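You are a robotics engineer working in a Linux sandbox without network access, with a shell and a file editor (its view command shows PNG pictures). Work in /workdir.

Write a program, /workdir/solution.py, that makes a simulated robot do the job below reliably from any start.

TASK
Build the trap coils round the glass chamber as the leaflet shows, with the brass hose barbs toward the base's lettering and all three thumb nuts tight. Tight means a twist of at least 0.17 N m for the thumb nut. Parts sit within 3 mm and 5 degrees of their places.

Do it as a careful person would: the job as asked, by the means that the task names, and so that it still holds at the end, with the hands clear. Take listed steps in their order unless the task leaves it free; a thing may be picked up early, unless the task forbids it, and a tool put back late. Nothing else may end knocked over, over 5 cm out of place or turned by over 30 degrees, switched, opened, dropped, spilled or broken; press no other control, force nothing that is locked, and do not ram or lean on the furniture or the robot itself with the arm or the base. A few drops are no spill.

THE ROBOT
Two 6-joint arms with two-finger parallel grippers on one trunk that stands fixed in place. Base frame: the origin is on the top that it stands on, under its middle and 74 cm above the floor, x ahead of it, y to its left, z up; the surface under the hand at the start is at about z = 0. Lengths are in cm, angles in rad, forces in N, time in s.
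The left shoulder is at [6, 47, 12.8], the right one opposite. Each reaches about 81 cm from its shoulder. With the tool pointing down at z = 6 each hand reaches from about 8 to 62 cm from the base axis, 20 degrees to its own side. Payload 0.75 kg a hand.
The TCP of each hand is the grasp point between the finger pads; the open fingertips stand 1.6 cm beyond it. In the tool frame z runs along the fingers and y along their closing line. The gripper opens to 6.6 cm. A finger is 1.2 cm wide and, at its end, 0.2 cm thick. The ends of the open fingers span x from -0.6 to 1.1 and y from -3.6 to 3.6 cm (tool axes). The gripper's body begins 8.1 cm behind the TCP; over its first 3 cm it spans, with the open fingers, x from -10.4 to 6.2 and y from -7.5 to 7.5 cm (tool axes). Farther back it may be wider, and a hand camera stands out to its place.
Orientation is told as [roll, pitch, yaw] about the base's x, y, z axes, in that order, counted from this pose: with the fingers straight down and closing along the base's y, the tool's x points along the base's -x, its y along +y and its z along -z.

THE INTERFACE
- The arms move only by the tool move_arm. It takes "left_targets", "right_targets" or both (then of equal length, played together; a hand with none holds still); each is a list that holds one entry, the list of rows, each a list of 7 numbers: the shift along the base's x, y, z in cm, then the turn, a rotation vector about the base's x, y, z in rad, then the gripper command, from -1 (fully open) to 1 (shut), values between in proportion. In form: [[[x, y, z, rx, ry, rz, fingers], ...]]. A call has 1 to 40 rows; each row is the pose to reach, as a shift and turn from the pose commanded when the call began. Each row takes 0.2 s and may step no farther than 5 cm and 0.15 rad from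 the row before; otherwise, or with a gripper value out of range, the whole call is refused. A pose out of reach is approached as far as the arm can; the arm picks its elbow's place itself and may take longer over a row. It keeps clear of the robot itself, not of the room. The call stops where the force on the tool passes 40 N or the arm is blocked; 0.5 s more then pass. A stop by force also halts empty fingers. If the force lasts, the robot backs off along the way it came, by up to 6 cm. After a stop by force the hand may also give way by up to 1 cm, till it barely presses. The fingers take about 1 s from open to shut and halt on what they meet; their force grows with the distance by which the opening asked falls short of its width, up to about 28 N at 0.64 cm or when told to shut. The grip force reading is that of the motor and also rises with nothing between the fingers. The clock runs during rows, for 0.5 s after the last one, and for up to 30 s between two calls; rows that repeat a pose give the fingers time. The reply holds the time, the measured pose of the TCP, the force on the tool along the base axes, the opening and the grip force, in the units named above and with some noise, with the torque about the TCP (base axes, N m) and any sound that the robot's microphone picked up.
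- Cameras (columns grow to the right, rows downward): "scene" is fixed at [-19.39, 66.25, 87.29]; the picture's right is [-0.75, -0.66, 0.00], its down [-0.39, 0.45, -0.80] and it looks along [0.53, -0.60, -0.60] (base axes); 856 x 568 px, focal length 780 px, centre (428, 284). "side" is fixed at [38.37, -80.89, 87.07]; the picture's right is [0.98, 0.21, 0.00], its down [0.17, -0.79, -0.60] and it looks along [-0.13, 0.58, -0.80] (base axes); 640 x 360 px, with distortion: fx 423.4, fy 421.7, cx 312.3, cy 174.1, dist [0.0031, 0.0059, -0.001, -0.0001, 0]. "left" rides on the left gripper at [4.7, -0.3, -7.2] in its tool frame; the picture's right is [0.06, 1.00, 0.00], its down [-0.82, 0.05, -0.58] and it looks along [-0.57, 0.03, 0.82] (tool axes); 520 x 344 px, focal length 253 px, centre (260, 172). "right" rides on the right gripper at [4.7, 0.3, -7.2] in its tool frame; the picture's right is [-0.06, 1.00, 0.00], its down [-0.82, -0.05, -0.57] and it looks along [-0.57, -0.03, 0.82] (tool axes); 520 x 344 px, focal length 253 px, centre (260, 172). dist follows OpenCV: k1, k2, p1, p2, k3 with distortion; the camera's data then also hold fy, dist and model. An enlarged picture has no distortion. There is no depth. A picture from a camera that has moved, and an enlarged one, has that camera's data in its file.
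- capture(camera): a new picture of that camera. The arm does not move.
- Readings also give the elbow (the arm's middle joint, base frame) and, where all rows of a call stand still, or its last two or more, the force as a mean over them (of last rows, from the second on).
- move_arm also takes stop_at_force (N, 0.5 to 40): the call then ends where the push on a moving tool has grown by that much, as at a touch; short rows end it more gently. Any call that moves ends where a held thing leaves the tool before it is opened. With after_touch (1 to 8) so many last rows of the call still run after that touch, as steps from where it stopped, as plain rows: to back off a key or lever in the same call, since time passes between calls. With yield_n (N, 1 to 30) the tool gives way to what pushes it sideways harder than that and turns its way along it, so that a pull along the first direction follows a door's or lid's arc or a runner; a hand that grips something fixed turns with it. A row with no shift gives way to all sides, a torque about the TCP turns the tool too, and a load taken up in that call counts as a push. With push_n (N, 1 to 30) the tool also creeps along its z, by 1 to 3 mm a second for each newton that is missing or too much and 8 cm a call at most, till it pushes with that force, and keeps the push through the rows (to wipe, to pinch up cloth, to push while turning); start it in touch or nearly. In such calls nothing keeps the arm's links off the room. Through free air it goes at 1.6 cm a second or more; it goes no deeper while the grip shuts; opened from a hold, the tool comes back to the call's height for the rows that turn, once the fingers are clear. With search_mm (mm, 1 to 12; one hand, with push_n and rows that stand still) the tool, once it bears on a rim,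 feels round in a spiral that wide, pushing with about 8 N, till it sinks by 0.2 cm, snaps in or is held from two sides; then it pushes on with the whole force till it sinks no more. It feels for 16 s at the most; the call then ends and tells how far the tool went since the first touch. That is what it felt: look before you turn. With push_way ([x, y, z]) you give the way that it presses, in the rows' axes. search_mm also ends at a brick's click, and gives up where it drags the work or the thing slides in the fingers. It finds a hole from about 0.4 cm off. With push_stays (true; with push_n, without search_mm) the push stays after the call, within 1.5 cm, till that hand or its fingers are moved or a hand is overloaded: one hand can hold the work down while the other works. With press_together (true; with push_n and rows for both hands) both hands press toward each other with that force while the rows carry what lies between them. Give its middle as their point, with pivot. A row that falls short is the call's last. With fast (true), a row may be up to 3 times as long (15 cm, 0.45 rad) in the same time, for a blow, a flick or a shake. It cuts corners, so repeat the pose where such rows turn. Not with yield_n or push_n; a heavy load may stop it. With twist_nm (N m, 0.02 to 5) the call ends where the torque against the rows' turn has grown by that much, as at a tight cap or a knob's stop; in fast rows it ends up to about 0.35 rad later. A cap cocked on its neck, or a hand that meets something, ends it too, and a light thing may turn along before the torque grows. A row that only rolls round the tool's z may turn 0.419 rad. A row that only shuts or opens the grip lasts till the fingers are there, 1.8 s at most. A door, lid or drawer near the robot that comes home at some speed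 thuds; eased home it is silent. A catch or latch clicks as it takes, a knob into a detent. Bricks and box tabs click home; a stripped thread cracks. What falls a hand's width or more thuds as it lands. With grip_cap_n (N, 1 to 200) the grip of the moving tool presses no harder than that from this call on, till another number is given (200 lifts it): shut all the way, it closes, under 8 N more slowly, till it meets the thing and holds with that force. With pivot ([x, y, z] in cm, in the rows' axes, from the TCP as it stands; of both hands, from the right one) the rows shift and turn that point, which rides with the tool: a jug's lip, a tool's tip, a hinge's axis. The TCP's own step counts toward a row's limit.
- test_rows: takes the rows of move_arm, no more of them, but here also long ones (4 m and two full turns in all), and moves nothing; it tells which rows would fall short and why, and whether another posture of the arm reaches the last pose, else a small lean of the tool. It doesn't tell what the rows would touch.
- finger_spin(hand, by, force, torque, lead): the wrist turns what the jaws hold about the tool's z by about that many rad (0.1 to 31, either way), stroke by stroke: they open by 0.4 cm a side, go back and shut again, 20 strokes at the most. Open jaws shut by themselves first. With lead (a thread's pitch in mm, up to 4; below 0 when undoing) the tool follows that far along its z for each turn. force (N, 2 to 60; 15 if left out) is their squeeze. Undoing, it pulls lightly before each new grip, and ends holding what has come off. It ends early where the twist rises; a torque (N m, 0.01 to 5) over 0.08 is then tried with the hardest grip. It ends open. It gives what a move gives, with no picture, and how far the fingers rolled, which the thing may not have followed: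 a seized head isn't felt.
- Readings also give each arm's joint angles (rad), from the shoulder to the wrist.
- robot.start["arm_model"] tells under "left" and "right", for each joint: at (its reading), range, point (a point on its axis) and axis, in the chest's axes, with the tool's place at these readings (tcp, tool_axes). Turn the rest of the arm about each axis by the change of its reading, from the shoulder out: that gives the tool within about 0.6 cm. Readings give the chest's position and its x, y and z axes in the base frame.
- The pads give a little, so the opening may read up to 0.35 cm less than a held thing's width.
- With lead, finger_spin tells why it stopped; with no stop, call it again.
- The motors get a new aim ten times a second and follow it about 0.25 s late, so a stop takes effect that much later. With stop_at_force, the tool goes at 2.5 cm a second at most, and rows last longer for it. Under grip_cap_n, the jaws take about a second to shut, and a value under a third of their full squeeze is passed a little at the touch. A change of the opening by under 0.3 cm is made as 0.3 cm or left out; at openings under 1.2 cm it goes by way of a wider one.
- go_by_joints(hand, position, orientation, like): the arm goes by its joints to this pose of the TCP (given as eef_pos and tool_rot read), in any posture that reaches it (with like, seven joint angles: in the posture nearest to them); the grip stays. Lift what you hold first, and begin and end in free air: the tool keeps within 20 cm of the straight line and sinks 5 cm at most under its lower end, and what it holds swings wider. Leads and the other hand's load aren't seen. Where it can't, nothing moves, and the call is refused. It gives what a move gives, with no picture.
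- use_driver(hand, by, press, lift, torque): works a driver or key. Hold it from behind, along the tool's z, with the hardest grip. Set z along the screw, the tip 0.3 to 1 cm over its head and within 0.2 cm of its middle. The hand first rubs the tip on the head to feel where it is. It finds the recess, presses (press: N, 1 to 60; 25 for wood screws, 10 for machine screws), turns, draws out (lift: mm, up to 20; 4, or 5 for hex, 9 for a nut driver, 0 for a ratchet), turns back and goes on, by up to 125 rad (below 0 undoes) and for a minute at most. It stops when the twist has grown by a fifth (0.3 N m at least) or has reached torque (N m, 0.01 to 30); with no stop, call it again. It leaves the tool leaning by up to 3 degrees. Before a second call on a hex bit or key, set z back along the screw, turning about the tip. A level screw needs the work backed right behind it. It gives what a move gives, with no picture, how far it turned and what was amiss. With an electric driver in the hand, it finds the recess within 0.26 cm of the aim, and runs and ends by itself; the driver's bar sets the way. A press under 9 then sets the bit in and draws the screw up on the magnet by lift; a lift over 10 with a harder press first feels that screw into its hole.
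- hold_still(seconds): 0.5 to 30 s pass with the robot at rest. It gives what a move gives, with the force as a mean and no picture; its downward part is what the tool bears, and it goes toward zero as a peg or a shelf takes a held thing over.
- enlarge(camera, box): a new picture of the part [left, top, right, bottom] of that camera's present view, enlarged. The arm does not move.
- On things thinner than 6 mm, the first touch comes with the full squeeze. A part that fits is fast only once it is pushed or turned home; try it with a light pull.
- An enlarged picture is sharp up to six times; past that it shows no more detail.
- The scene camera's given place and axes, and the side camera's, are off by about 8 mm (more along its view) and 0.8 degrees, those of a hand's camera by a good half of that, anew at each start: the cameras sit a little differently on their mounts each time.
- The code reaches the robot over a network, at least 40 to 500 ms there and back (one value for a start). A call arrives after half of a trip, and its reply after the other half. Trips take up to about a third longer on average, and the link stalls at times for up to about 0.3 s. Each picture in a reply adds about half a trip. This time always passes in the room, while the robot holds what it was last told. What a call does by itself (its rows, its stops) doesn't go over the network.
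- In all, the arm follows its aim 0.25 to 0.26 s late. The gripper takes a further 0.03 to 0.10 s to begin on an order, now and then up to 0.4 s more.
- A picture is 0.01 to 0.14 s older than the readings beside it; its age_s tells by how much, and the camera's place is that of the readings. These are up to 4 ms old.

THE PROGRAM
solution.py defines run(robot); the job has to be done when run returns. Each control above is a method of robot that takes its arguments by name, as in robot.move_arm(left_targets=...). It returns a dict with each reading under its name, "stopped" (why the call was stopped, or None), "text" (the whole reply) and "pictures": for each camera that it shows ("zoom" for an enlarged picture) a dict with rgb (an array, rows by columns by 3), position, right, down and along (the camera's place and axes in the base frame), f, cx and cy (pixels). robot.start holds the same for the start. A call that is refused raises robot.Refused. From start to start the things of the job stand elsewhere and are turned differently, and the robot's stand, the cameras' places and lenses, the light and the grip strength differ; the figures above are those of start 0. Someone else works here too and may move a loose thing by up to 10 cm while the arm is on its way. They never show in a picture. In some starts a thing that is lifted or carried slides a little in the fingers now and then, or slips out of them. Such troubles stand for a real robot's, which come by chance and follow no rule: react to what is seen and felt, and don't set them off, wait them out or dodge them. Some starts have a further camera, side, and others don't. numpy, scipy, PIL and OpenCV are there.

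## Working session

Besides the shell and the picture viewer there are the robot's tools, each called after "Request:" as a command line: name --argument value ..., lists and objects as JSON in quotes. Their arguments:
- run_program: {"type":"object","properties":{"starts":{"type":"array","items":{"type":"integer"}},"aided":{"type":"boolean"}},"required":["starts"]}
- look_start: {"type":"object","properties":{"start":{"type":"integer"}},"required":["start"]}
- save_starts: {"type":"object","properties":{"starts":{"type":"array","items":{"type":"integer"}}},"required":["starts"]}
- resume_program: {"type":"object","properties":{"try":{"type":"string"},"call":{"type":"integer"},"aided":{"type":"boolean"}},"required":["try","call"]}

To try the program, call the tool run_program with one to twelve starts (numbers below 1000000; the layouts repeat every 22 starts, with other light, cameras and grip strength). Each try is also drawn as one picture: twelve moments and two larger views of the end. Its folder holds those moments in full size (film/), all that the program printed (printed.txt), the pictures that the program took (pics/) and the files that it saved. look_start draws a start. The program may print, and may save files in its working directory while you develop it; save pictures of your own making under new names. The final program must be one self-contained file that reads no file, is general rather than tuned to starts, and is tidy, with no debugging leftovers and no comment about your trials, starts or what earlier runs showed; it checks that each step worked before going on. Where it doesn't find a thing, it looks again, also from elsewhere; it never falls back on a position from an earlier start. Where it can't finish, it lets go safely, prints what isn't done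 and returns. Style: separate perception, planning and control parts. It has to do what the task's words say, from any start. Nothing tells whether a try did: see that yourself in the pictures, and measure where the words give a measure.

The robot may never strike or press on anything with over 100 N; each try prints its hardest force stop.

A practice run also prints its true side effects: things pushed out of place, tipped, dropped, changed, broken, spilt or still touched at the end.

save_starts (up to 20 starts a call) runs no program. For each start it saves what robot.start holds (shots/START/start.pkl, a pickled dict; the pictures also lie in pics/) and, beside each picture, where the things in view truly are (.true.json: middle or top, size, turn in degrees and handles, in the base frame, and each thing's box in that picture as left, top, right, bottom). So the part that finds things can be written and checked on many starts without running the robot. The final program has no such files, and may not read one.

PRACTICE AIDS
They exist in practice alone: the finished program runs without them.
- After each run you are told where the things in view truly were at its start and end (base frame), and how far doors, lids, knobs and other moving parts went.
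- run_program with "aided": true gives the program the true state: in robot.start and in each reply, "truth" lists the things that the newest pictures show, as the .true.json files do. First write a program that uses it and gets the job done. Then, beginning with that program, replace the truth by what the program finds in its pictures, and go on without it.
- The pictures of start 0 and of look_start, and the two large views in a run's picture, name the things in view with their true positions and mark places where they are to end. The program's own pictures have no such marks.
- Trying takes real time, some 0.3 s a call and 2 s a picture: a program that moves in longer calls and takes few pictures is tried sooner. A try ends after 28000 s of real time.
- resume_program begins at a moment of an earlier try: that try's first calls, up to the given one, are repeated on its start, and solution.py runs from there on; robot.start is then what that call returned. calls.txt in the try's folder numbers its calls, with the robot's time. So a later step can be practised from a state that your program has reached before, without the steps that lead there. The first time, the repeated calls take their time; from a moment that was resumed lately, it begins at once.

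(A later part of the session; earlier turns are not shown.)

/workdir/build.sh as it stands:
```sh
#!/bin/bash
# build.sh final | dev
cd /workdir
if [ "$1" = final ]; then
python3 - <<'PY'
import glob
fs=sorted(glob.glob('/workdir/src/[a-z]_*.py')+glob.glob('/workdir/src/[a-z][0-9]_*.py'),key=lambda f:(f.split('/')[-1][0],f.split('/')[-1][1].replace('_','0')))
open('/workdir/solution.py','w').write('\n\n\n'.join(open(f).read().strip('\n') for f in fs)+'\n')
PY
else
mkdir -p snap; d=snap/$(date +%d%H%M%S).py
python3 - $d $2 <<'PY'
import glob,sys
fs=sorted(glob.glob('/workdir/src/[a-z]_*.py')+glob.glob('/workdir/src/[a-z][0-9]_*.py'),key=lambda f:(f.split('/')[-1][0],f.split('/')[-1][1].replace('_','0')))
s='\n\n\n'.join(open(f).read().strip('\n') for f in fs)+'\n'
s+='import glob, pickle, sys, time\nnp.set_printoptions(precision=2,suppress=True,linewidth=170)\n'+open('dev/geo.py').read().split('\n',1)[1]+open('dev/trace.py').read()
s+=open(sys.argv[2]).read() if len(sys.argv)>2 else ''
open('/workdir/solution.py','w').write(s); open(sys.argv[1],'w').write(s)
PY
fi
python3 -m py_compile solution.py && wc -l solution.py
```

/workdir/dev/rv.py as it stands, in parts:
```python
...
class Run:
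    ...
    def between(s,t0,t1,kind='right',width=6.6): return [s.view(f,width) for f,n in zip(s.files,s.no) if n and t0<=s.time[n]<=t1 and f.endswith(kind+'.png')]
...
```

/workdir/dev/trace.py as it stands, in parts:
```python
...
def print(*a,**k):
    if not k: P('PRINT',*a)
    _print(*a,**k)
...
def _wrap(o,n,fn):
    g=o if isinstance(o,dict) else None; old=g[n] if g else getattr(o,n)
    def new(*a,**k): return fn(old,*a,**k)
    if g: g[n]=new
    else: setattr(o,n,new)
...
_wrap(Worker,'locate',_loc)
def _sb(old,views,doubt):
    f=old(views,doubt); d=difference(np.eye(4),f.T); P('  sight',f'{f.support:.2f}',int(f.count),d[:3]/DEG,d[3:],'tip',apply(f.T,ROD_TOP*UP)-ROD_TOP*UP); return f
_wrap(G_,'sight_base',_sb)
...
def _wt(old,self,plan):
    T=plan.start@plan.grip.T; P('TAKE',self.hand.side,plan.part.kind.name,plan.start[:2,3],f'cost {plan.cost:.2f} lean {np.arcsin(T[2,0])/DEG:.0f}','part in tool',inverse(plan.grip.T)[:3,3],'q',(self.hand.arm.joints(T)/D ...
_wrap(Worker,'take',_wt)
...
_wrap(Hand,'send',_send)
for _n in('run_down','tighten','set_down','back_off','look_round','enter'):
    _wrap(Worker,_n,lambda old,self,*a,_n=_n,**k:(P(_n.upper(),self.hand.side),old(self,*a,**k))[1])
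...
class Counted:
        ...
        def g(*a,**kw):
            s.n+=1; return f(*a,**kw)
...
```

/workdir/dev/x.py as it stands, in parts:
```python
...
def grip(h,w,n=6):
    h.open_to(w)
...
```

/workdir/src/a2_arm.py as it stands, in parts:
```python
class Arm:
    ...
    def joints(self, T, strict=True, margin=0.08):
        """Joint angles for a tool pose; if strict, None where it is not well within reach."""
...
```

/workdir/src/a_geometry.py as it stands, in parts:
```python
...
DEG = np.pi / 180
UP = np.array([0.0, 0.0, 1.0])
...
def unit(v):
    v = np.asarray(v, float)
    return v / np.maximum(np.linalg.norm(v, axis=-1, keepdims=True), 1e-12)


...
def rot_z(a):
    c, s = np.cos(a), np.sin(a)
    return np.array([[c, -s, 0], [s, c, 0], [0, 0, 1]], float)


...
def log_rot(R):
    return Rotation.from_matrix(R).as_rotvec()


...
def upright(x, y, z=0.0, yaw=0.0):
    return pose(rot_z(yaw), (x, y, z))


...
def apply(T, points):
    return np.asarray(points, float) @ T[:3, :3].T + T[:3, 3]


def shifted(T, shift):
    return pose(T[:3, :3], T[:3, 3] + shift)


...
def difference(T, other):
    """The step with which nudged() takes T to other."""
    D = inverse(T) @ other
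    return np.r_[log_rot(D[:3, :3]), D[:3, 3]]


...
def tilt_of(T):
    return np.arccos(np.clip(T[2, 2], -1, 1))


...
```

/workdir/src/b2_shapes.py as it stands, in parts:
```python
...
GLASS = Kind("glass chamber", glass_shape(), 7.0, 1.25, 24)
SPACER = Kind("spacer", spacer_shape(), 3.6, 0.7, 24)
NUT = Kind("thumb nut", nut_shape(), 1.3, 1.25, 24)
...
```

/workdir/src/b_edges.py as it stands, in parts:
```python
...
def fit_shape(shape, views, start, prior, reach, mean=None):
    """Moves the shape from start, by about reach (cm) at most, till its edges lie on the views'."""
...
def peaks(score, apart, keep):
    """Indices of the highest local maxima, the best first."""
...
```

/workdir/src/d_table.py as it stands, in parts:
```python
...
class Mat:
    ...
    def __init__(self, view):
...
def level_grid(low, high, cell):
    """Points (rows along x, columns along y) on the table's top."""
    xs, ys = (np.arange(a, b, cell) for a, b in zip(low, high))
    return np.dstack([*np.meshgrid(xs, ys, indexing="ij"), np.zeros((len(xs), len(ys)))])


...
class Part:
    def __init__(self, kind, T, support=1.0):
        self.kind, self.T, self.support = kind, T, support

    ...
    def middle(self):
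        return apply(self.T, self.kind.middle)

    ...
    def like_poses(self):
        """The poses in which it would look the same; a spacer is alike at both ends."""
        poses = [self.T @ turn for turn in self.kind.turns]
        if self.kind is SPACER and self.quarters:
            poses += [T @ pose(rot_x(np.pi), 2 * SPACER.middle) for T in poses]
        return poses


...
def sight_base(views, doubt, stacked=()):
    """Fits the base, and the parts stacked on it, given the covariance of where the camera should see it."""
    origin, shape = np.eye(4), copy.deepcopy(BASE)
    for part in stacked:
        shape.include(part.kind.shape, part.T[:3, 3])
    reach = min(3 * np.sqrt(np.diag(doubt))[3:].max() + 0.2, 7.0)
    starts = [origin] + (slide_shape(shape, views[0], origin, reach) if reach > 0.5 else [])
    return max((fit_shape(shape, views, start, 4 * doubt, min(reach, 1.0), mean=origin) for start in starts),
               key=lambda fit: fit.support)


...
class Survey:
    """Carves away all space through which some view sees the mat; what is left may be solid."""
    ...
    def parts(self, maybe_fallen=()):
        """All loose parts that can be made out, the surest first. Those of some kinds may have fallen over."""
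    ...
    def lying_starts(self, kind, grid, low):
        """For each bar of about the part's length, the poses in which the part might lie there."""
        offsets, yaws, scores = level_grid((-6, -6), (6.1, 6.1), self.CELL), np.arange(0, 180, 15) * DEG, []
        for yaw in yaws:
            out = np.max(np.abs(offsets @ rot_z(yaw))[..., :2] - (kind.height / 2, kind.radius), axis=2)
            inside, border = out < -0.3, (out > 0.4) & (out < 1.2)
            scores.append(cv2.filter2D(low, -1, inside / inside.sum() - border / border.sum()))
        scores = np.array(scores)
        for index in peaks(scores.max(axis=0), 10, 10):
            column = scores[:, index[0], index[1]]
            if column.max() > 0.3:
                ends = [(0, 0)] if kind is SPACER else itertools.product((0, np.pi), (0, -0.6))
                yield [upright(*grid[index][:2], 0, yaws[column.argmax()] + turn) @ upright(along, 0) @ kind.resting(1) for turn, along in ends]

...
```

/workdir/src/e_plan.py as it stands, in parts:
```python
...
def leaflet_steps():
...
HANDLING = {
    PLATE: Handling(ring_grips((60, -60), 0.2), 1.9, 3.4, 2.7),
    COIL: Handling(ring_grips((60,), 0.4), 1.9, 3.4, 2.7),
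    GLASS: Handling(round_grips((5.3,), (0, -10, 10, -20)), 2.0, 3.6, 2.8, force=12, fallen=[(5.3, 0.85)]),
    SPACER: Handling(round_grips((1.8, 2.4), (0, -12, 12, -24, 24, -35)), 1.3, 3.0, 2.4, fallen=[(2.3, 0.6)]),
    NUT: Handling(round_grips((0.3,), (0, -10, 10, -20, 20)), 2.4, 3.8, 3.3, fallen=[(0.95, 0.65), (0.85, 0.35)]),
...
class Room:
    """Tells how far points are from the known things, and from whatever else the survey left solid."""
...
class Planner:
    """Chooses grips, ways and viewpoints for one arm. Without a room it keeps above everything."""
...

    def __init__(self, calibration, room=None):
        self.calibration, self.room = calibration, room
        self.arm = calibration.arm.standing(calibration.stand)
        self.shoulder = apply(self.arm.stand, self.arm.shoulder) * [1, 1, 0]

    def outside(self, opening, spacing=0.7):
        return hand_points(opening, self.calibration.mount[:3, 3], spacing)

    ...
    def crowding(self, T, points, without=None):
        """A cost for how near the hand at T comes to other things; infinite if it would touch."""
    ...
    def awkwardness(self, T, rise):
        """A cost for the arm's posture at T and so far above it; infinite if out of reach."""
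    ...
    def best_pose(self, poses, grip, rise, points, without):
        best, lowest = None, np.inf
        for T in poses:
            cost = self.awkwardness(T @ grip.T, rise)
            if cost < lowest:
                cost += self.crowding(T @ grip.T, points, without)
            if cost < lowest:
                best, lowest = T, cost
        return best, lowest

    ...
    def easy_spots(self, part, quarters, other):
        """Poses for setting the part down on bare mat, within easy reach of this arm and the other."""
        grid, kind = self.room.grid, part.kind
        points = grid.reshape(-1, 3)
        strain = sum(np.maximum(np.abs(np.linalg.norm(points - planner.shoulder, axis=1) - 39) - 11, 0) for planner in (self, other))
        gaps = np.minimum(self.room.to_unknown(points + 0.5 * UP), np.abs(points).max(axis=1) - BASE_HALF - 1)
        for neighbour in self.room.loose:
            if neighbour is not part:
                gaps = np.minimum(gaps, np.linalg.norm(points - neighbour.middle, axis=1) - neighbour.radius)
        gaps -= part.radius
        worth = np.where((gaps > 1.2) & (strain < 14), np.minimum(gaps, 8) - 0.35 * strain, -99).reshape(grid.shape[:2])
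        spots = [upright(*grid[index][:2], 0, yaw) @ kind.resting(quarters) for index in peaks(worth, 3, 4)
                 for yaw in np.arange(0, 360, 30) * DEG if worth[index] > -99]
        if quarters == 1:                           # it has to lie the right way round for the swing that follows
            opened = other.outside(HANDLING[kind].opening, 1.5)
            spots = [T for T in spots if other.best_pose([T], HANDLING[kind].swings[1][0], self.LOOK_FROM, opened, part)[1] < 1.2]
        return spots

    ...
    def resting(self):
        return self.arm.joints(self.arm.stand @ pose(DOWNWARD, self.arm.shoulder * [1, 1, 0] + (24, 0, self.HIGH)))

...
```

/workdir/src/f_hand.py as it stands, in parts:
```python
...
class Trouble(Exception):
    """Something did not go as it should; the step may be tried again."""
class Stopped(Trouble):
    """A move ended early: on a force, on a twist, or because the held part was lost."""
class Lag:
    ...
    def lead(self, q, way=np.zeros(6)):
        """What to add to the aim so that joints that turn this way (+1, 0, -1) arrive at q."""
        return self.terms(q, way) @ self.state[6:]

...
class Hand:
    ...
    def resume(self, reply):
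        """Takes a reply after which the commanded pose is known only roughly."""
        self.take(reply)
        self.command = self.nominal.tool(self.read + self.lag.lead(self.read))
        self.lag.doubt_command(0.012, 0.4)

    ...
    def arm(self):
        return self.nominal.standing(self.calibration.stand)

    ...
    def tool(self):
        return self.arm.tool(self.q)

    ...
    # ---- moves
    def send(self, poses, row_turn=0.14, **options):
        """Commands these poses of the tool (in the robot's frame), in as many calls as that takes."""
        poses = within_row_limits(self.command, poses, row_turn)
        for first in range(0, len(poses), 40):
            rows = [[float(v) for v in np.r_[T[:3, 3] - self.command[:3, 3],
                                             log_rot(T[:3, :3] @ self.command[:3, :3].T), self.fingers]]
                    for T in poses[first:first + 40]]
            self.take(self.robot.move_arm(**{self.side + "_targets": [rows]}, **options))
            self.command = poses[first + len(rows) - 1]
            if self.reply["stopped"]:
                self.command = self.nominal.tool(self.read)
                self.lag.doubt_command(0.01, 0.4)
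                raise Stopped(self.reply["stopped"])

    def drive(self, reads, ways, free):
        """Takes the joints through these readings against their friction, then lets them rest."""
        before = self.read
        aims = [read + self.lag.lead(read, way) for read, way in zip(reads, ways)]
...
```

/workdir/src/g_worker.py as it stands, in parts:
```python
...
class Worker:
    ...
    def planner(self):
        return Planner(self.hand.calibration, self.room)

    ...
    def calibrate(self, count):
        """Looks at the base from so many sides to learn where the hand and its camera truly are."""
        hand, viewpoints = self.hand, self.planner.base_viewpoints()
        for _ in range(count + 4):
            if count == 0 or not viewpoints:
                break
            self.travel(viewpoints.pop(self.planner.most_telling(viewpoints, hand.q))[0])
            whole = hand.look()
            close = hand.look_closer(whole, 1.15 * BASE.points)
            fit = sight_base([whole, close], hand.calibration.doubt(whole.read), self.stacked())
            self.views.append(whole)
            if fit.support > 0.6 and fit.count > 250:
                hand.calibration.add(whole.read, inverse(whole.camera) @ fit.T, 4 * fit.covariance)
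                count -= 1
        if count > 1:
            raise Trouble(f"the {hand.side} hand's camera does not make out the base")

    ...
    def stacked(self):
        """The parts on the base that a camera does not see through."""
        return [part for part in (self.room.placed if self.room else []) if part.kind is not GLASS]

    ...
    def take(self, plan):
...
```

```bash
cd /workdir && cat > dev/sub.py <<'E'
def sub(p,a,b,n=1):
    s=open('/workdir/src/'+p).read(); assert s.count(a)>=1,(p,a); open('/workdir/src/'+p,'w').write(s.replace(a,b) if n==0 else s.replace(a,b,n))
E
python3 - <<'E'
exec(open('/workdir/dev/sub.py').read())
sub('d_table.py','''if reach > 0.5 else [])
''','''if reach > 0.5 else [])
    starts += [fit_shape(shape, views, start, 4 * doubt, 2.0, mean=origin).T for start in starts if reach > 2]
''')
sub('g_worker.py','if fit.support > 0.6 and fit.count > 250:','if fit.support > (0.55 if self.stacked() else 0.6) and fit.count > 250:')
sub('f_hand.py','''    def send(self, poses, row_turn=0.14, **options):''','''    def targets(self, poses):
        rows = [np.r_[T[:3, 3] - self.command[:3, 3], log_rot(T[:3, :3] @ self.command[:3, :3].T), self.fingers] for T in poses]
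        return {self.side + "_targets": [np.array(rows).tolist()]}

    def clear_of_itself(self, path):
        """Whether the robot would let the arm follow these joint waypoints without meeting its own body."""
        reads = np.vstack([np.linspace(self.q, path[0], 8)[1:], path[1:]]) - self.calibration.offsets
        poses = [self.nominal.tool(read + self.lag.lead(read)) for read in reads]
        return "robot's body" not in self.robot.test_rows(**self.targets(poses))["text"]

    def send(self, poses, row_turn=0.14, **options):''')
sub('f_hand.py','''            rows = [[float(v) for v in np.r_[T[:3, 3] - self.command[:3, 3],
                                             log_rot(T[:3, :3] @ self.command[:3, :3].T), self.fingers]]
                    for T in poses[first:first + 40]]
            self.take(self.robot.move_arm(**{self.side + "_targets": [rows]}, **options))
            self.command = poses[first + len(rows) - 1]
''','''            self.take(self.robot.move_arm(**self.targets(poses[first:first + 40]), **options))
            self.command = poses[:first + 40][-1]
''')
sub('f_hand.py','''                raise Stopped(self.reply["stopped"])
''','''                raise Stopped(self.reply["stopped"])
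            if "out of reach" in self.reply["text"] or np.linalg.norm(difference(self.command, self.nominal.tool(self.read))[3:]) > 5:
                self.resume(self.reply)
                raise Trouble(f"the {self.side} arm has fallen short of its aim")
''')
sub('g_worker.py','return Planner(self.hand.calibration, self.room)','return Planner(self.hand.calibration, self.room, self.hand.clear_of_itself)')
sub('e_plan.py','''    def __init__(self, calibration, room=None):
        self.calibration, self.room = calibration, room
''','''    def __init__(self, calibration, room, clear_of_itself):
        self.calibration, self.room, self.clear_of_itself = calibration, room, clear_of_itself
''')
sub('e_plan.py','''            if cost < lowest:
                best, lowest = T, cost
        return best, lowest
''','''            if cost < lowest and self.spares_the_robot(T @ grip.T):
                best, lowest = T, cost
        return best, lowest

    def spares_the_robot(self, T):
        """Whether the hand can come straight down to T, and a little nearer, without meeting the arm's foot."""
        inward = self.shoulder - T[:3, 3] * [1, 1, 0]
        way_down = (shifted(T, 0.4 * unit(inward) + height * UP) for height in (18, 11, 7, 3, 0))
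        return np.linalg.norm(inward) > 24 or self.clear_of_itself([self.arm.joints(step, strict=False) for step in way_down])
''')
E
./build.sh final; cat > dev/t3.py <<'E'
exec(open('/workdir/dev/rv.py').read())
r=Run('025_start3'); vs=r.between(1500,1566.5)
part=Part(NUT,upright(-26.88,.06)@NUT.resting(2))
room=Room(Survey(vs),[part],[Part(s.kind,s.T) for s in leaflet_steps()[:8]])
pl=Planner(r.cal,room,lambda p:True)
sp=pl.easy_spots(part,1,pl); print(len(sp),[(T[:2,3].round(),round(np.arctan2(T[1,2],T[0,2])/DEG)) for T in sp])
H=HANDLING[NUT]; g=H.swings[2][0]
print('start',pl.best_pose(part.like_poses(),g,7,pl.outside(H.opening),part)[1])
for T in sp[:8]:
    X=T@g.T; print(X[:3,2].round(2),pl.awkwardness(X,3),pl.crowding(X,pl.outside(H.release),part),apply(X,pl.outside(H.release))[:,2].min().round(2),(pl.arm.joints(X,strict=False)/DEG).round(),(pl.arm.joints(T@H.swings[1][0].T,strict=False)/DEG).round())
E
python3 dev/t3.py
```

```text
2088 solution.py
15 [(array([-32.,   0.]), 0), (array([-32.,  -0.]), 30), (array([-31.,  -1.]), 60), (array([-32.,   0.]), -30), (array([-32.,   4.]), 0), (array([-32.,   4.]), 30), (array([-32.,   4.]), -30), (array([-28.,   0.]), 0), (array([-28.,  -0.]), 30), (array([-27.,  -1.]), 60), (array([-28.,   0.]), -30), (array([-28.,   4.]), 0), (array([-28.,   4.]), 30), (array([-27.,   3.]), 60), (array([-28.,   4.]), -30)]
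start 0.13062963741134645
[ 0.77  0.   -0.64] 0.28811293143954064 inf 0.36 [125.  32. 111. -41.  75. 149.] [ 70.  23. 119.  43.  62.  40.]
[ 0.66  0.38 -0.64] 0.4759499600997712 inf 0.36 [131.  23. 128. -60.  60. 146.] [ 76.  32. 105.  28.  76.  31.]
[ 0.38  0.66 -0.64] inf inf 0.36 [128.  14. 145. -92.  45. 151.] [85. 37. 95. 15. 85. 18.]
[ 0.66 -0.38 -0.64] 0.14149627937768244 inf 0.36 [116.  40.  96. -26.  88. 157.] [ 68.  14. 134.  62.  46.  47.]
[ 0.77  0.   -0.64] 0.30286895730729996 inf 0.36 [121.  36. 103. -43.  77. 145.] [ 72.  28. 111.  43.  64.  44.]
[ 0.66  0.38 -0.64] 0.494544612381687 inf 0.36 [126.  27. 121. -62.  60. 142.] [78. 37. 96. 29. 79. 34.]
[ 0.66 -0.38 -0.64] 0.15580992772513952 inf 0.36 [113.  45.  87. -28.  92. 153.] [ 71.  19. 126.  62.  46.  51.]
[ 0.77  0.   -0.64] 0.331962140982868 inf 0.36 [119.  30. 116. -45.  71. 148.] [ 63.  26. 115.  38.  66.  38.]
```

```bash
cd /workdir && python3 - <<'E'
exec(open('/workdir/dev/sub.py').read())
sub('e_plan.py','''        spots = [upright(*grid[index][:2], 0, yaw) @ kind.resting(quarters) for index in peaks(worth, 3, 4)
                 for yaw in np.arange(0, 360, 30) * DEG if worth[index] > -99]''','''        places = [index for index in peaks(worth, 4, 14 if part.quarters else 4) if worth[index] > max(worth.max() - 5, -99)]
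        spots = [upright(*grid[index][:2], 0, yaw) @ kind.resting(quarters) for index in places for yaw in np.arange(0, 360, 30) * DEG]''')
E
./build.sh final; cat > dev/t3.py <<'E'
exec(open('/workdir/dev/rv.py').read())
for name,t0,t1,n in (('025_start3',1500,1566.5,8),('025_start14',935,1000.5,8),('025_start19',1110,1169.5,8),('024_start14',435,501.5,2),('025_start7',0,80,2),('025_start3',0,70,2),('025_start19',0,71,2)):
  r=Run(name); vs=r.between(t0,t1); S=Survey(vs); loose=S.parts()
  for kind,k in ((NUT,2),(NUT,1),(SPACER,1),(GLASS,1)):
    part=Part(kind,upright(-22,-2)@kind.resting(k))
    room=Room(S,[p for p in loose if np.linalg.norm(p.middle-part.middle)>p.radius+4]+[part],[Part(s.kind,s.T) for s in leaflet_steps()[:n]])
    pl=Planner(r.cal,room,lambda p:True); t=time.process_time()
    sp=pl.easy_spots(part,k-1,pl); g=HANDLING[kind].swings[k][0]
    e,c=pl.best_pose(sp,g,3.,pl.outside(HANDLING[kind].release),part)
    print(name,kind.name[:3],k,len(sp),f'{c:.2f}',None if e is None else (e[:2,3].round(),(pl.arm.joints(e@g.T)/DEG).round()),f'{time.process_time()-t:.1f}s')
E
python3 dev/t3.py
```

```text
2088 solution.py
025_start3 thu 2 43 0.27 (array([-9., 18.]), array([  54.,   70.,   36.,   40.,  105., -127.])) 0.1s
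025_start3 thu 1 168 0.25 (array([  0., -25.]), array([ 26.,  39.,  98., -26.,  88., 158.])) 0.1s
025_start3 spa 1 120 0.14 (array([  0., -25.]), array([ 26.,  38.,  97., -26.,  90., 157.])) 0.0s
025_start3 gla 1 96 0.11 (array([ -1., -20.]), array([   1.,   35.,   95.,   23.,   96., -157.])) 0.0s
025_start14 thu 2 60 0.11 (array([-20.,   4.]), array([  59.,   47.,   82.,   23.,   96., -157.])) 0.1s
025_start14 thu 1 168 0.23 (array([-21.,   4.]), array([  59.,   47.,   82.,   23.,   96., -157.])) 0.1s
025_start14 spa 1 144 0.13 (array([-25.,   0.]), array([  61.,   38.,   97.,   25.,   90., -157.])) 0.0s
025_start14 gla 1 96 0.12 (array([-24.,   0.]), array([  60.,   34.,   95.,   24.,   95., -156.])) 0.0s
025_start19 thu 2 65 0.34 (array([-17.,   4.]), array([  59.,   50.,   77.,   22.,   99., -157.])) 0.1s
025_start19 thu 1 168 0.26 (array([-23.,   5.]), array([  65.,   48.,   81.,   26.,   95., -154.])) 0.1s
025_start19 spa 1 144 0.13 (array([-21.,   5.]), array([  63.,   48.,   78.,   25.,   98., -154.])) 0.0s
025_start19 gla 1 72 0.11 (array([ -1., -21.]), array([ 31.,  37.,  92., -22.,  97., 157.])) 0.0s
024_start14 thu 2 42 0.26 (array([-9., 18.]), array([  51.,   71.,   34.,   39.,  106., -127.])) 0.1s
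024_start14 thu 1 132 0.27 (array([-20.,  14.]), array([  63.,   63.,   50.,   28.,  109., -146.])) 0.1s
024_start14 spa 1 96 0.16 (array([ -1., -27.]), array([ 20.,  36.,  99., -28.,  88., 154.])) 0.0s
024_start14 gla 1 48 0.16 (array([ -1., -27.]), array([ 20.,  32.,  99., -28.,  92., 152.])) 0.0s
025_start7 thu 2 16 3.13 (array([ 10., -19.]), array([   1.,   55.,   65.,   24.,  103., -153.])) 0.1s
025_start7 thu 1 108 0.31 (array([-31.,   0.]), array([  73.,   37.,  102.,   32.,   83., -153.])) 0.1s
025_start7 spa 1 60 0.17 (array([-27.,   5.]), array([  70.,   43.,   87.,   29.,   92., -150.])) 0.0s
025_start7 gla 1 24 0.18 (array([-29.,   1.]), array([  71.,   33.,   98.,   30.,   91., -150.])) 0.0s
025_start3 thu 2 9 1.94 (array([-15.,  -3.]), array([ 83.,  38., 100., -28.,  86., 156.])) 0.1s
025_start3 thu 1 96 0.43 (array([-20.,  20.]), array([  64.,   62.,   54.,   43.,   92., -126.])) 0.1s
025_start3 spa 1 84 0.32 (array([ -1., -13.]), array([   3.,   31.,  109.,   45.,   74., -144.])) 0.1s
025_start3 gla 1 60 0.30 (array([-18.,  22.]), array([  64.,   64.,   40.,   44.,  100., -118.])) 0.0s
025_start19 thu 2 23 0.16 (array([ -3., -15.]), array([   9.,   39.,  100.,   28.,   86., -155.])) 0.1s
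025_start19 thu 1 108 0.25 (array([-18.,  11.]), array([  63.,   61.,   56.,   26.,  107., -150.])) 0.1s
025_start19 spa 1 96 0.14 (array([-18.,  11.]), array([  63.,   60.,   55.,   26.,  109., -149.])) 0.0s
025_start19 gla 1 48 0.13 (array([-24.,   0.]), array([  64.,   36.,   94.,   25.,   95., -155.])) 0.0s
```

```bash
cd /workdir && cat > dev/t4.py <<'E'
exec(open('/workdir/dev/rv.py').read())
src=open('/workdir/src/d_table.py').read()
for name,t0,t1 in (('024_start7',347,417),('024_start7',442,510),('024_start14',435,502),('024_start14',524,590),('025_start14',369,436),('025_start3',0,70),('025_start19',0,71),('025_start7',0,80)):
    r=Run(name); S=Survey(r.between(t0,t1)); o=[]
    old=Survey.fallen_parts
    def fp(self,kind,grid,low):
        found=old(self,kind,grid,low)
        for p in found:
            if p.support>.45:
                offs=level_grid((-6,-6),(6.1,6.1),.2); yaw=np.arctan2(p.T[1,2],p.T[0,2])
                out=np.max(np.abs(offs@rot_z(yaw))[...,:2]-(kind.height/2,kind.radius),axis=2); inside,border=out<-.3,(out>.4)&(out<1.2)
                sc=cv2.filter2D(low,-1,inside/inside.sum()-border/border.sum()); i,j=((p.middle[:2]+56)/.2).astype(int)
                o.append(f'{kind.name[:3]}{p.middle[:2].round()} s{p.support:.2f} bar{sc[i-2:i+3,j-2:j+3].max():.2f} t{tilt_of(p.T)/DEG:.0f}')
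        return found
    Survey.fallen_parts=fp; S.parts((GLASS,SPACER)); Survey.fallen_parts=old
    print(name,*o,sep=' | ')
E
python3 dev/t4.py
```

```text
024_start7 | gla[-31.  28.] s0.71 bar0.89 t90 | gla[ 2. 42.] s0.46 bar0.72 t90 | gla[ 19. -15.] s0.56 bar0.57 t81
024_start7 | gla[ 2. 42.] s0.49 bar0.84 t90 | gla[-31.  28.] s0.69 bar0.83 t90 | gla[ 19. -15.] s0.53 bar0.57 t90 | gla[-3. 53.] s0.47 bar0.54 t90
024_start14 | gla[ 17. -23.] s0.57 bar0.98 t90 | gla[-7. 44.] s0.46 bar0.67 t90
024_start14 | gla[ 17. -23.] s0.61 bar0.97 t90 | gla[-1. 49.] s0.49 bar0.55 t90
025_start14 | gla[-7. 44.] s0.45 bar0.68 t90 | gla[ 17. -14.] s0.47 bar0.57 t79 | spa[-14.   9.] s0.62 bar1.00 t90
025_start3 | gla[ 18. -18.] s0.48 bar0.58 t83
025_start19 | gla[-7. 44.] s0.46 bar0.59 t90 | gla[ 18. -18.] s0.51 bar0.57 t81
025_start7 | gla[ 2. 42.] s0.48 bar0.77 t90 | gla[ 19. -15.] s0.54 bar0.57 t90
```

```bash
cd /workdir && python3 - <<'E'
exec(open('/workdir/dev/sub.py').read())
sub('d_table.py','if column.max() > 0.3:','if column.max() > (0.65 if kind is GLASS else 0.3):')
E
cat dev/exp_inj.py > dev/exp_a.py; echo "_WHICH=lambda robot:{GLASS:[(25,0)],NUT:[(25,5),(35,2)]}" >> dev/exp_a.py; ./build.sh dev dev/exp_a.py
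```

```text
2265 solution.py
```

Request:
run_program --starts '[3,14,19,5]' --aided true

```text
start 3: the program crashed; ended at 61 s after 32 calls; force stops 0; side effects: none; picture: runs/028_start3/film.png
truly, at the start (base frame, cm): cooling plate middle [12.9, -13.3, 0.5], turned -53.0 degrees; magnet coil middle [42.3, -4.6, 0.9], turned -104.0 degrees; cooling plate middle [24.6, -37.3, 0.5], turned -80.0 degrees; magnet coil middle [45.0, -35.1, 0.9], turned -94.0 degrees; glass trap chamber middle [49.0, -51.0, 3.5], turned 60.0 degrees; spacer middle [29.2, 3.4, 1.8], turned 13.0 degrees; spacer middle [52.2, 6.1, 1.8], turned -154.0 degrees; spacer middle [37.2, 16.8, 1.8], turned -121.0 degrees; thumb nut middle [45.1, -26.3, 0.7], turned -87.0 degrees; thumb nut middle [34.8, -48.3, 0.7], turned 163.0 degrees; thumb nut middle [22.6, -48.5, 0.7], turned -170.0 degrees; narrow shield tube middle [45.8, 50.3, 4.5], turned -90.0 degrees; heater sleeve middle [35.8, 47.8, 2.9], turned -90.0 degrees; wide shield lid middle [28.8, 57.3, 0.8], turned -90.0 degrees; leaflet middle [62.2, 35.3, 13.3], turned -90.0 degrees; swab tube middle [31.3, -66.0, 4.9], turned -90.0 degrees
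truly, at the end (base frame, cm): cooling plate middle [12.9, -13.3, 0.5], turned -53.0 degrees; magnet coil middle [42.3, -4.6, 0.9], turned -104.0 degrees; cooling plate middle [24.6, -37.3, 0.5], turned -80.0 degrees; magnet coil middle [45.0, -35.1, 0.9], turned -94.0 degrees; glass trap chamber middle [49.0, -51.0, 3.5], turned 60.0 degrees; spacer middle [29.2, 3.4, 1.8], turned 13.0 degrees; spacer middle [52.2, 6.1, 1.8], turned -154.0 degrees; spacer middle [37.2, 16.8, 1.8], turned -121.0 degrees; thumb nut middle [45.1, -26.3, 0.7], turned -87.0 degrees; thumb nut middle [34.8, -48.3, 0.7], turned 163.0 degrees; thumb nut middle [22.6, -48.5, 0.7], turned -170.0 degrees; narrow shield tube middle [45.8, 50.3, 4.5], turned -90.0 degrees; heater sleeve middle [35.8, 47.8, 2.9], turned -90.0 degrees; wide shield lid middle [28.8, 57.3, 0.8], turned -90.0 degrees; leaflet middle [62.2, 35.3, 13.3], turned -90.0 degrees; copper solenoid middle [36.8, 21.8, 3.8], turned -90.0 degrees
Traceback (most recent call last):
  File "solution.py", line 2264, in run
    _inj.update(k); _run2(robot)
                    ~~~~~^^^^^^^
  File "solution.py", line 2241, in run
    try: _run(_ROB[0])
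         ~~~~^^^^^^^^^
  File "solution.py", line 2083, in run
    build.carry_out(still_to_do)
    ~~~~~~~~~~~~~~~^^^^^^^^^^^^^
  File "solution.py", line 2050, in carry_out
    self.get_to_know(self.main)
    ~~~~~~~~~~~~~~~~^^^^^^^^^^^
  File "solution.py", line 1952, in get_to_know
    worker.calibrate(sights)
    ~~~~~~~~~~~~~~~~^^^^^^^^
  File "solution.py", line 1662, in calibrate
    fit = sight_base([whole, close], hand.calibration.doubt(whole.read), self.stacked())
  File "solution.py", line 2137, in new
    def new(*a,**k): return fn(old,*a,**k)
                            ~~^^^^^^^^^^^^
TypeError: _sb() takes 3 positional arguments but 4 were given

start 14: the program crashed; ended at 70 s after 32 calls; force stops 0; side effects: none; picture: runs/028_start14/film.png
truly, at the start (base frame, cm): cooling plate middle [19.9, -2.1, 0.5], turned 15.0 degrees; magnet coil middle [42.2, -1.6, 0.9], turned 93.0 degrees; cooling plate middle [20.7, -29.6, 0.5], turned -131.0 degrees; magnet coil middle [43.6, -47.2, 0.9], turned -149.0 degrees; glass trap chamber middle [54.4, -46.7, 3.5], turned 46.0 degrees; spacer middle [18.9, -13.8, 1.8], turned -58.0 degrees; spacer middle [34.1, 8.6, 1.8], turned -124.0 degrees; spacer middle [26.9, 13.6, 1.8], turned 93.0 degrees; thumb nut middle [39.0, -35.5, 0.7], turned -148.0 degrees; thumb nut middle [22.9, -49.8, 0.7], turned 123.0 degrees; thumb nut middle [19.8, -44.7, 0.7], turned -76.0 degrees; narrow shield tube middle [45.8, 50.3, 4.5], turned -90.0 degrees; heater sleeve middle [35.8, 47.8, 2.9], turned -90.0 degrees; swab tube middle [31.3, -66.0, 4.9], turned -90.0 degrees; wide shield lid middle [28.8, 57.2, 0.8], turned -90.0 degrees; dropper bottle middle [38.3, -66.0, 4.5], turned -90.0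 degrees
truly, at the end (base frame, cm): cooling plate middle [19.9, -2.1, 0.5], turned 15.0 degrees; magnet coil middle [42.2, -1.6, 0.9], turned 93.0 degrees; cooling plate middle [20.7, -29.6, 0.5], turned -131.0 degrees; magnet coil middle [43.6, -47.2, 0.9], turned -149.0 degrees; glass trap chamber middle [54.4, -46.7, 3.5], turned 46.0 degrees; spacer middle [18.9, -13.8, 1.8], turned -58.0 degrees; spacer middle [34.1, 8.6, 1.8], turned -124.0 degrees; spacer middle [26.9, 13.6, 1.8], turned 93.0 degrees; thumb nut middle [39.0, -35.5, 0.7], turned -148.0 degrees; thumb nut middle [22.9, -49.8, 0.7], turned 123.0 degrees; thumb nut middle [19.8, -44.7, 0.7], turned -76.0 degrees; narrow shield tube middle [45.8, 50.3, 4.5], turned -90.0 degrees; heater sleeve middle [35.8, 47.8, 2.9], turned -90.0 degrees; wide shield lid middle [28.8, 57.2, 0.8], turned -90.0 degrees; leaflet middle [62.2, 35.3, 13.3], turned -90.0 degrees; copper solenoid middle [36.8, 21.8, 3.8], turned -90.0 degrees
Traceback (most recent call last):
  File "solution.py", line 2264, in run
    _inj.update(k); _run2(robot)
                    ~~~~~^^^^^^^
  File "solution.py", line 2241, in run
    try: _run(_ROB[0])
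         ~~~~^^^^^^^^^
  File "solution.py", line 2083, in run
    build.carry_out(still_to_do)
    ~~~~~~~~~~~~~~~^^^^^^^^^^^^^
  File "solution.py", line 2050, in carry_out
    self.get_to_know(self.main)
    ~~~~~~~~~~~~~~~~^^^^^^^^^^^
  File "solution.py", line 1952, in get_to_know
    worker.calibrate(sights)
    ~~~~~~~~~~~~~~~~^^^^^^^^
  File "solution.py", line 1662, in calibrate
    fit = sight_base([whole, close], hand.calibration.doubt(whole.read), self.stacked())
  File "solution.py", line 2137, in new
    def new(*a,**k): return fn(old,*a,**k)
                            ~~^^^^^^^^^^^^
TypeError: _sb() takes 3 positional arguments but 4 were given

start 19: the program crashed; ended at 62 s after 32 calls; force stops 0; side effects: none; picture: runs/028_start19/film.png
truly, at the start (base frame, cm): cooling plate middle [30.1, -0.1, 0.5], turned -91.0 degrees; magnet coil middle [45.7, -3.2, 0.9], turned -88.0 degrees; cooling plate middle [11.8, -20.5, 0.5], turned -56.0 degrees; magnet coil middle [61.1, -51.1, 0.9], turned -128.0 degrees; glass trap chamber middle [21.9, -52.5, 3.5], turned 65.0 degrees; spacer middle [32.4, -10.8, 1.8], turned -66.0 degrees; spacer middle [31.1, 13.9, 1.8], turned 136.0 degrees; spacer middle [11.5, 0.2, 1.8], turned 52.0 degrees; thumb nut middle [38.1, -33.2, 0.7], turned 178.0 degrees; thumb nut middle [31.5, -41.2, 0.7], turned -174.0 degrees; thumb nut middle [46.1, -43.2, 0.7], turned 105.0 degrees; narrow shield tube middle [45.8, 50.3, 4.5], turned -90.0 degrees; heater sleeve middle [35.8, 47.8, 2.9], turned -90.0 degrees; wide shield lid middle [28.8, 57.2, 0.8], turned -90.0 degrees; leaflet middle [62.2, 35.3, 13.3], turned -90.0 degrees; copper solenoid middle [36.8, 21.8, 3.8], turned -90.0 degrees
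truly, at the end (base frame, cm): cooling plate middle [30.1, -0.1, 0.5], turned -91.0 degrees; magnet coil middle [45.7, -3.2, 0.9], turned -88.0 degrees; cooling plate middle [11.8, -20.5, 0.5], turned -56.0 degrees; magnet coil middle [61.1, -51.1, 0.9], turned -128.0 degrees; glass trap chamber middle [21.9, -52.5, 3.5], turned 65.0 degrees; spacer middle [32.4, -10.8, 1.8], turned -66.0 degrees; spacer middle [31.1, 13.9, 1.8], turned 136.0 degrees; spacer middle [11.5, 0.2, 1.8], turned 52.0 degrees; thumb nut middle [38.1, -33.2, 0.7], turned 178.0 degrees; thumb nut middle [31.5, -41.2, 0.7], turned -174.0 degrees; thumb nut middle [46.1, -43.2, 0.7], turned 105.0 degrees; narrow shield tube middle [45.8, 50.3, 4.5], turned -90.0 degrees; heater sleeve middle [35.8, 47.8, 2.9], turned -90.0 degrees; wide shield lid middle [28.8, 57.2, 0.8], turned -90.0 degrees; leaflet middle [62.2, 35.3, 13.3], turned -90.0 degrees; copper solenoid middle [36.8, 21.8, 3.8], turned -90.0 degrees
Traceback (most recent call last):
  File "solution.py", line 2264, in run
    _inj.update(k); _run2(robot)
                    ~~~~~^^^^^^^
  File "solution.py", line 2241, in run
    try: _run(_ROB[0])
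         ~~~~^^^^^^^^^
  File "solution.py", line 2083, in run
    build.carry_out(still_to_do)
    ~~~~~~~~~~~~~~~^^^^^^^^^^^^^
  File "solution.py", line 2050, in carry_out
    self.get_to_know(self.main)
    ~~~~~~~~~~~~~~~~^^^^^^^^^^^
  File "solution.py", line 1952, in get_to_know
    worker.calibrate(sights)
    ~~~~~~~~~~~~~~~~^^^^^^^^
  File "solution.py", line 1662, in calibrate
    fit = sight_base([whole, close], hand.calibration.doubt(whole.read), self.stacked())
  File "solution.py", line 2137, in new
    def new(*a,**k): return fn(old,*a,**k)
                            ~~^^^^^^^^^^^^
TypeError: _sb() takes 3 positional arguments but 4 were given

start 5: the program crashed; ended at 75 s after 32 calls; force stops 0; side effects: none; picture: runs/028_start5/film.png
truly, at the start (base frame, cm): cooling plate middle [19.5, -2.6, 0.5], turned -134.0 degrees; magnet coil middle [39.7, -3.3, 0.9], turned 70.0 degrees; cooling plate middle [23.3, -42.6, 0.5], turned 178.0 degrees; magnet coil middle [39.4, -39.8, 0.9], turned -91.0 degrees; glass trap chamber middle [25.1, -29.9, 3.5], turned 11.0 degrees; spacer middle [24.4, -13.9, 1.8], turned -83.0 degrees; spacer middle [30.1, 3.5, 1.8], turned 10.0 degrees; spacer middle [10.8, 8.5, 1.8], turned 71.0 degrees; thumb nut middle [14.2, -26.8, 0.7], turned -156.0 degrees; thumb nut middle [48.1, -16.9, 0.7], turned -92.0 degrees; thumb nut middle [50.0, -44.9, 0.7], turned -3.0 degrees; narrow shield tube middle [45.8, 50.3, 4.5], turned -90.0 degrees; heater sleeve middle [35.8, 47.8, 2.9], turned -90.0 degrees; leaflet middle [62.2, 35.3, 13.3], turned -90.0 degrees; copper solenoid middle [36.8, 21.8, 3.8], turned -90.0 degrees; swab tube middle [31.3, -66.0, 4.9], turned -90.0 degrees
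truly, at the end (base frame, cm): cooling plate middle [19.5, -2.6, 0.5], turned -134.0 degrees; magnet coil middle [39.7, -3.3, 0.9], turned 70.0 degrees; cooling plate middle [23.3, -42.6, 0.5], turned 178.0 degrees; magnet coil middle [39.4, -39.8, 0.9], turned -91.0 degrees; glass trap chamber middle [25.1, -29.9, 3.5], turned 11.0 degrees; spacer middle [24.4, -13.9, 1.8], turned -83.0 degrees; spacer middle [30.1, 3.5, 1.8], turned 10.0 degrees; spacer middle [10.8, 8.5, 1.8], turned 71.0 degrees; thumb nut middle [14.2, -26.8, 0.7], turned -156.0 degrees; thumb nut middle [48.1, -16.9, 0.7], turned -92.0 degrees; thumb nut middle [50.0, -44.9, 0.7], turned -3.0 degrees; narrow shield tube middle [45.8, 50.3, 4.5], turned -90.0 degrees; heater sleeve middle [35.8, 47.8, 2.9], turned -90.0 degrees; leaflet middle [62.2, 35.3, 13.3], turned -90.0 degrees; copper solenoid middle [36.8, 21.8, 3.8], turned -90.0 degrees; wide shield tube middle [46.3, 18.8, 5.9], turned -90.0 degrees
Traceback (most recent call last):
  File "solution.py", line 2264, in run
    _inj.update(k); _run2(robot)
                    ~~~~~^^^^^^^
  File "solution.py", line 2241, in run
    try: _run(_ROB[0])
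         ~~~~^^^^^^^^^
  File "solution.py", line 2083, in run
    build.carry_out(still_to_do)
    ~~~~~~~~~~~~~~~^^^^^^^^^^^^^
  File "solution.py", line 2050, in carry_out
    self.get_to_know(self.main)
    ~~~~~~~~~~~~~~~~^^^^^^^^^^^
  File "solution.py", line 1952, in get_to_know
    worker.calibrate(sights)
    ~~~~~~~~~~~~~~~~^^^^^^^^
  File "solution.py", line 1662, in calibrate
    fit = sight_base([whole, close], hand.calibration.doubt(whole.read), self.stacked())
  File "solution.py", line 2137, in new
    def new(*a,**k): return fn(old,*a,**k)
                            ~~^^^^^^^^^^^^
TypeError: _sb() takes 3 positional arguments but 4 were given
```

```bash
cd /workdir && sed -i 's/def _sb(old,views,doubt):/def _sb(old,views,doubt,*a):/; s/f=old(views,doubt); d=/f=old(views,doubt,*a); d=/' dev/trace.py && python3 - <<'E'
s=open('/workdir/dev/trace.py').read()
s=s.replace("for _n in('run_down'","""def _coi(old,self,path):
    r=old(self,path); _tc.append(r); return r
_tc=[]; _wrap(Hand,'clear_of_itself',_coi)
for _n in('run_down'""").replace("'end',plan.end[:3,3]); return old(self,plan)","'end',plan.end[:3,3],'tests',len(_tc),sum(_tc)); _tc.clear(); return old(self,plan)")
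open('/workdir/dev/trace.py','w').write(s)
E
./build.sh dev dev/exp_a.py
```

```text
2268 solution.py
```

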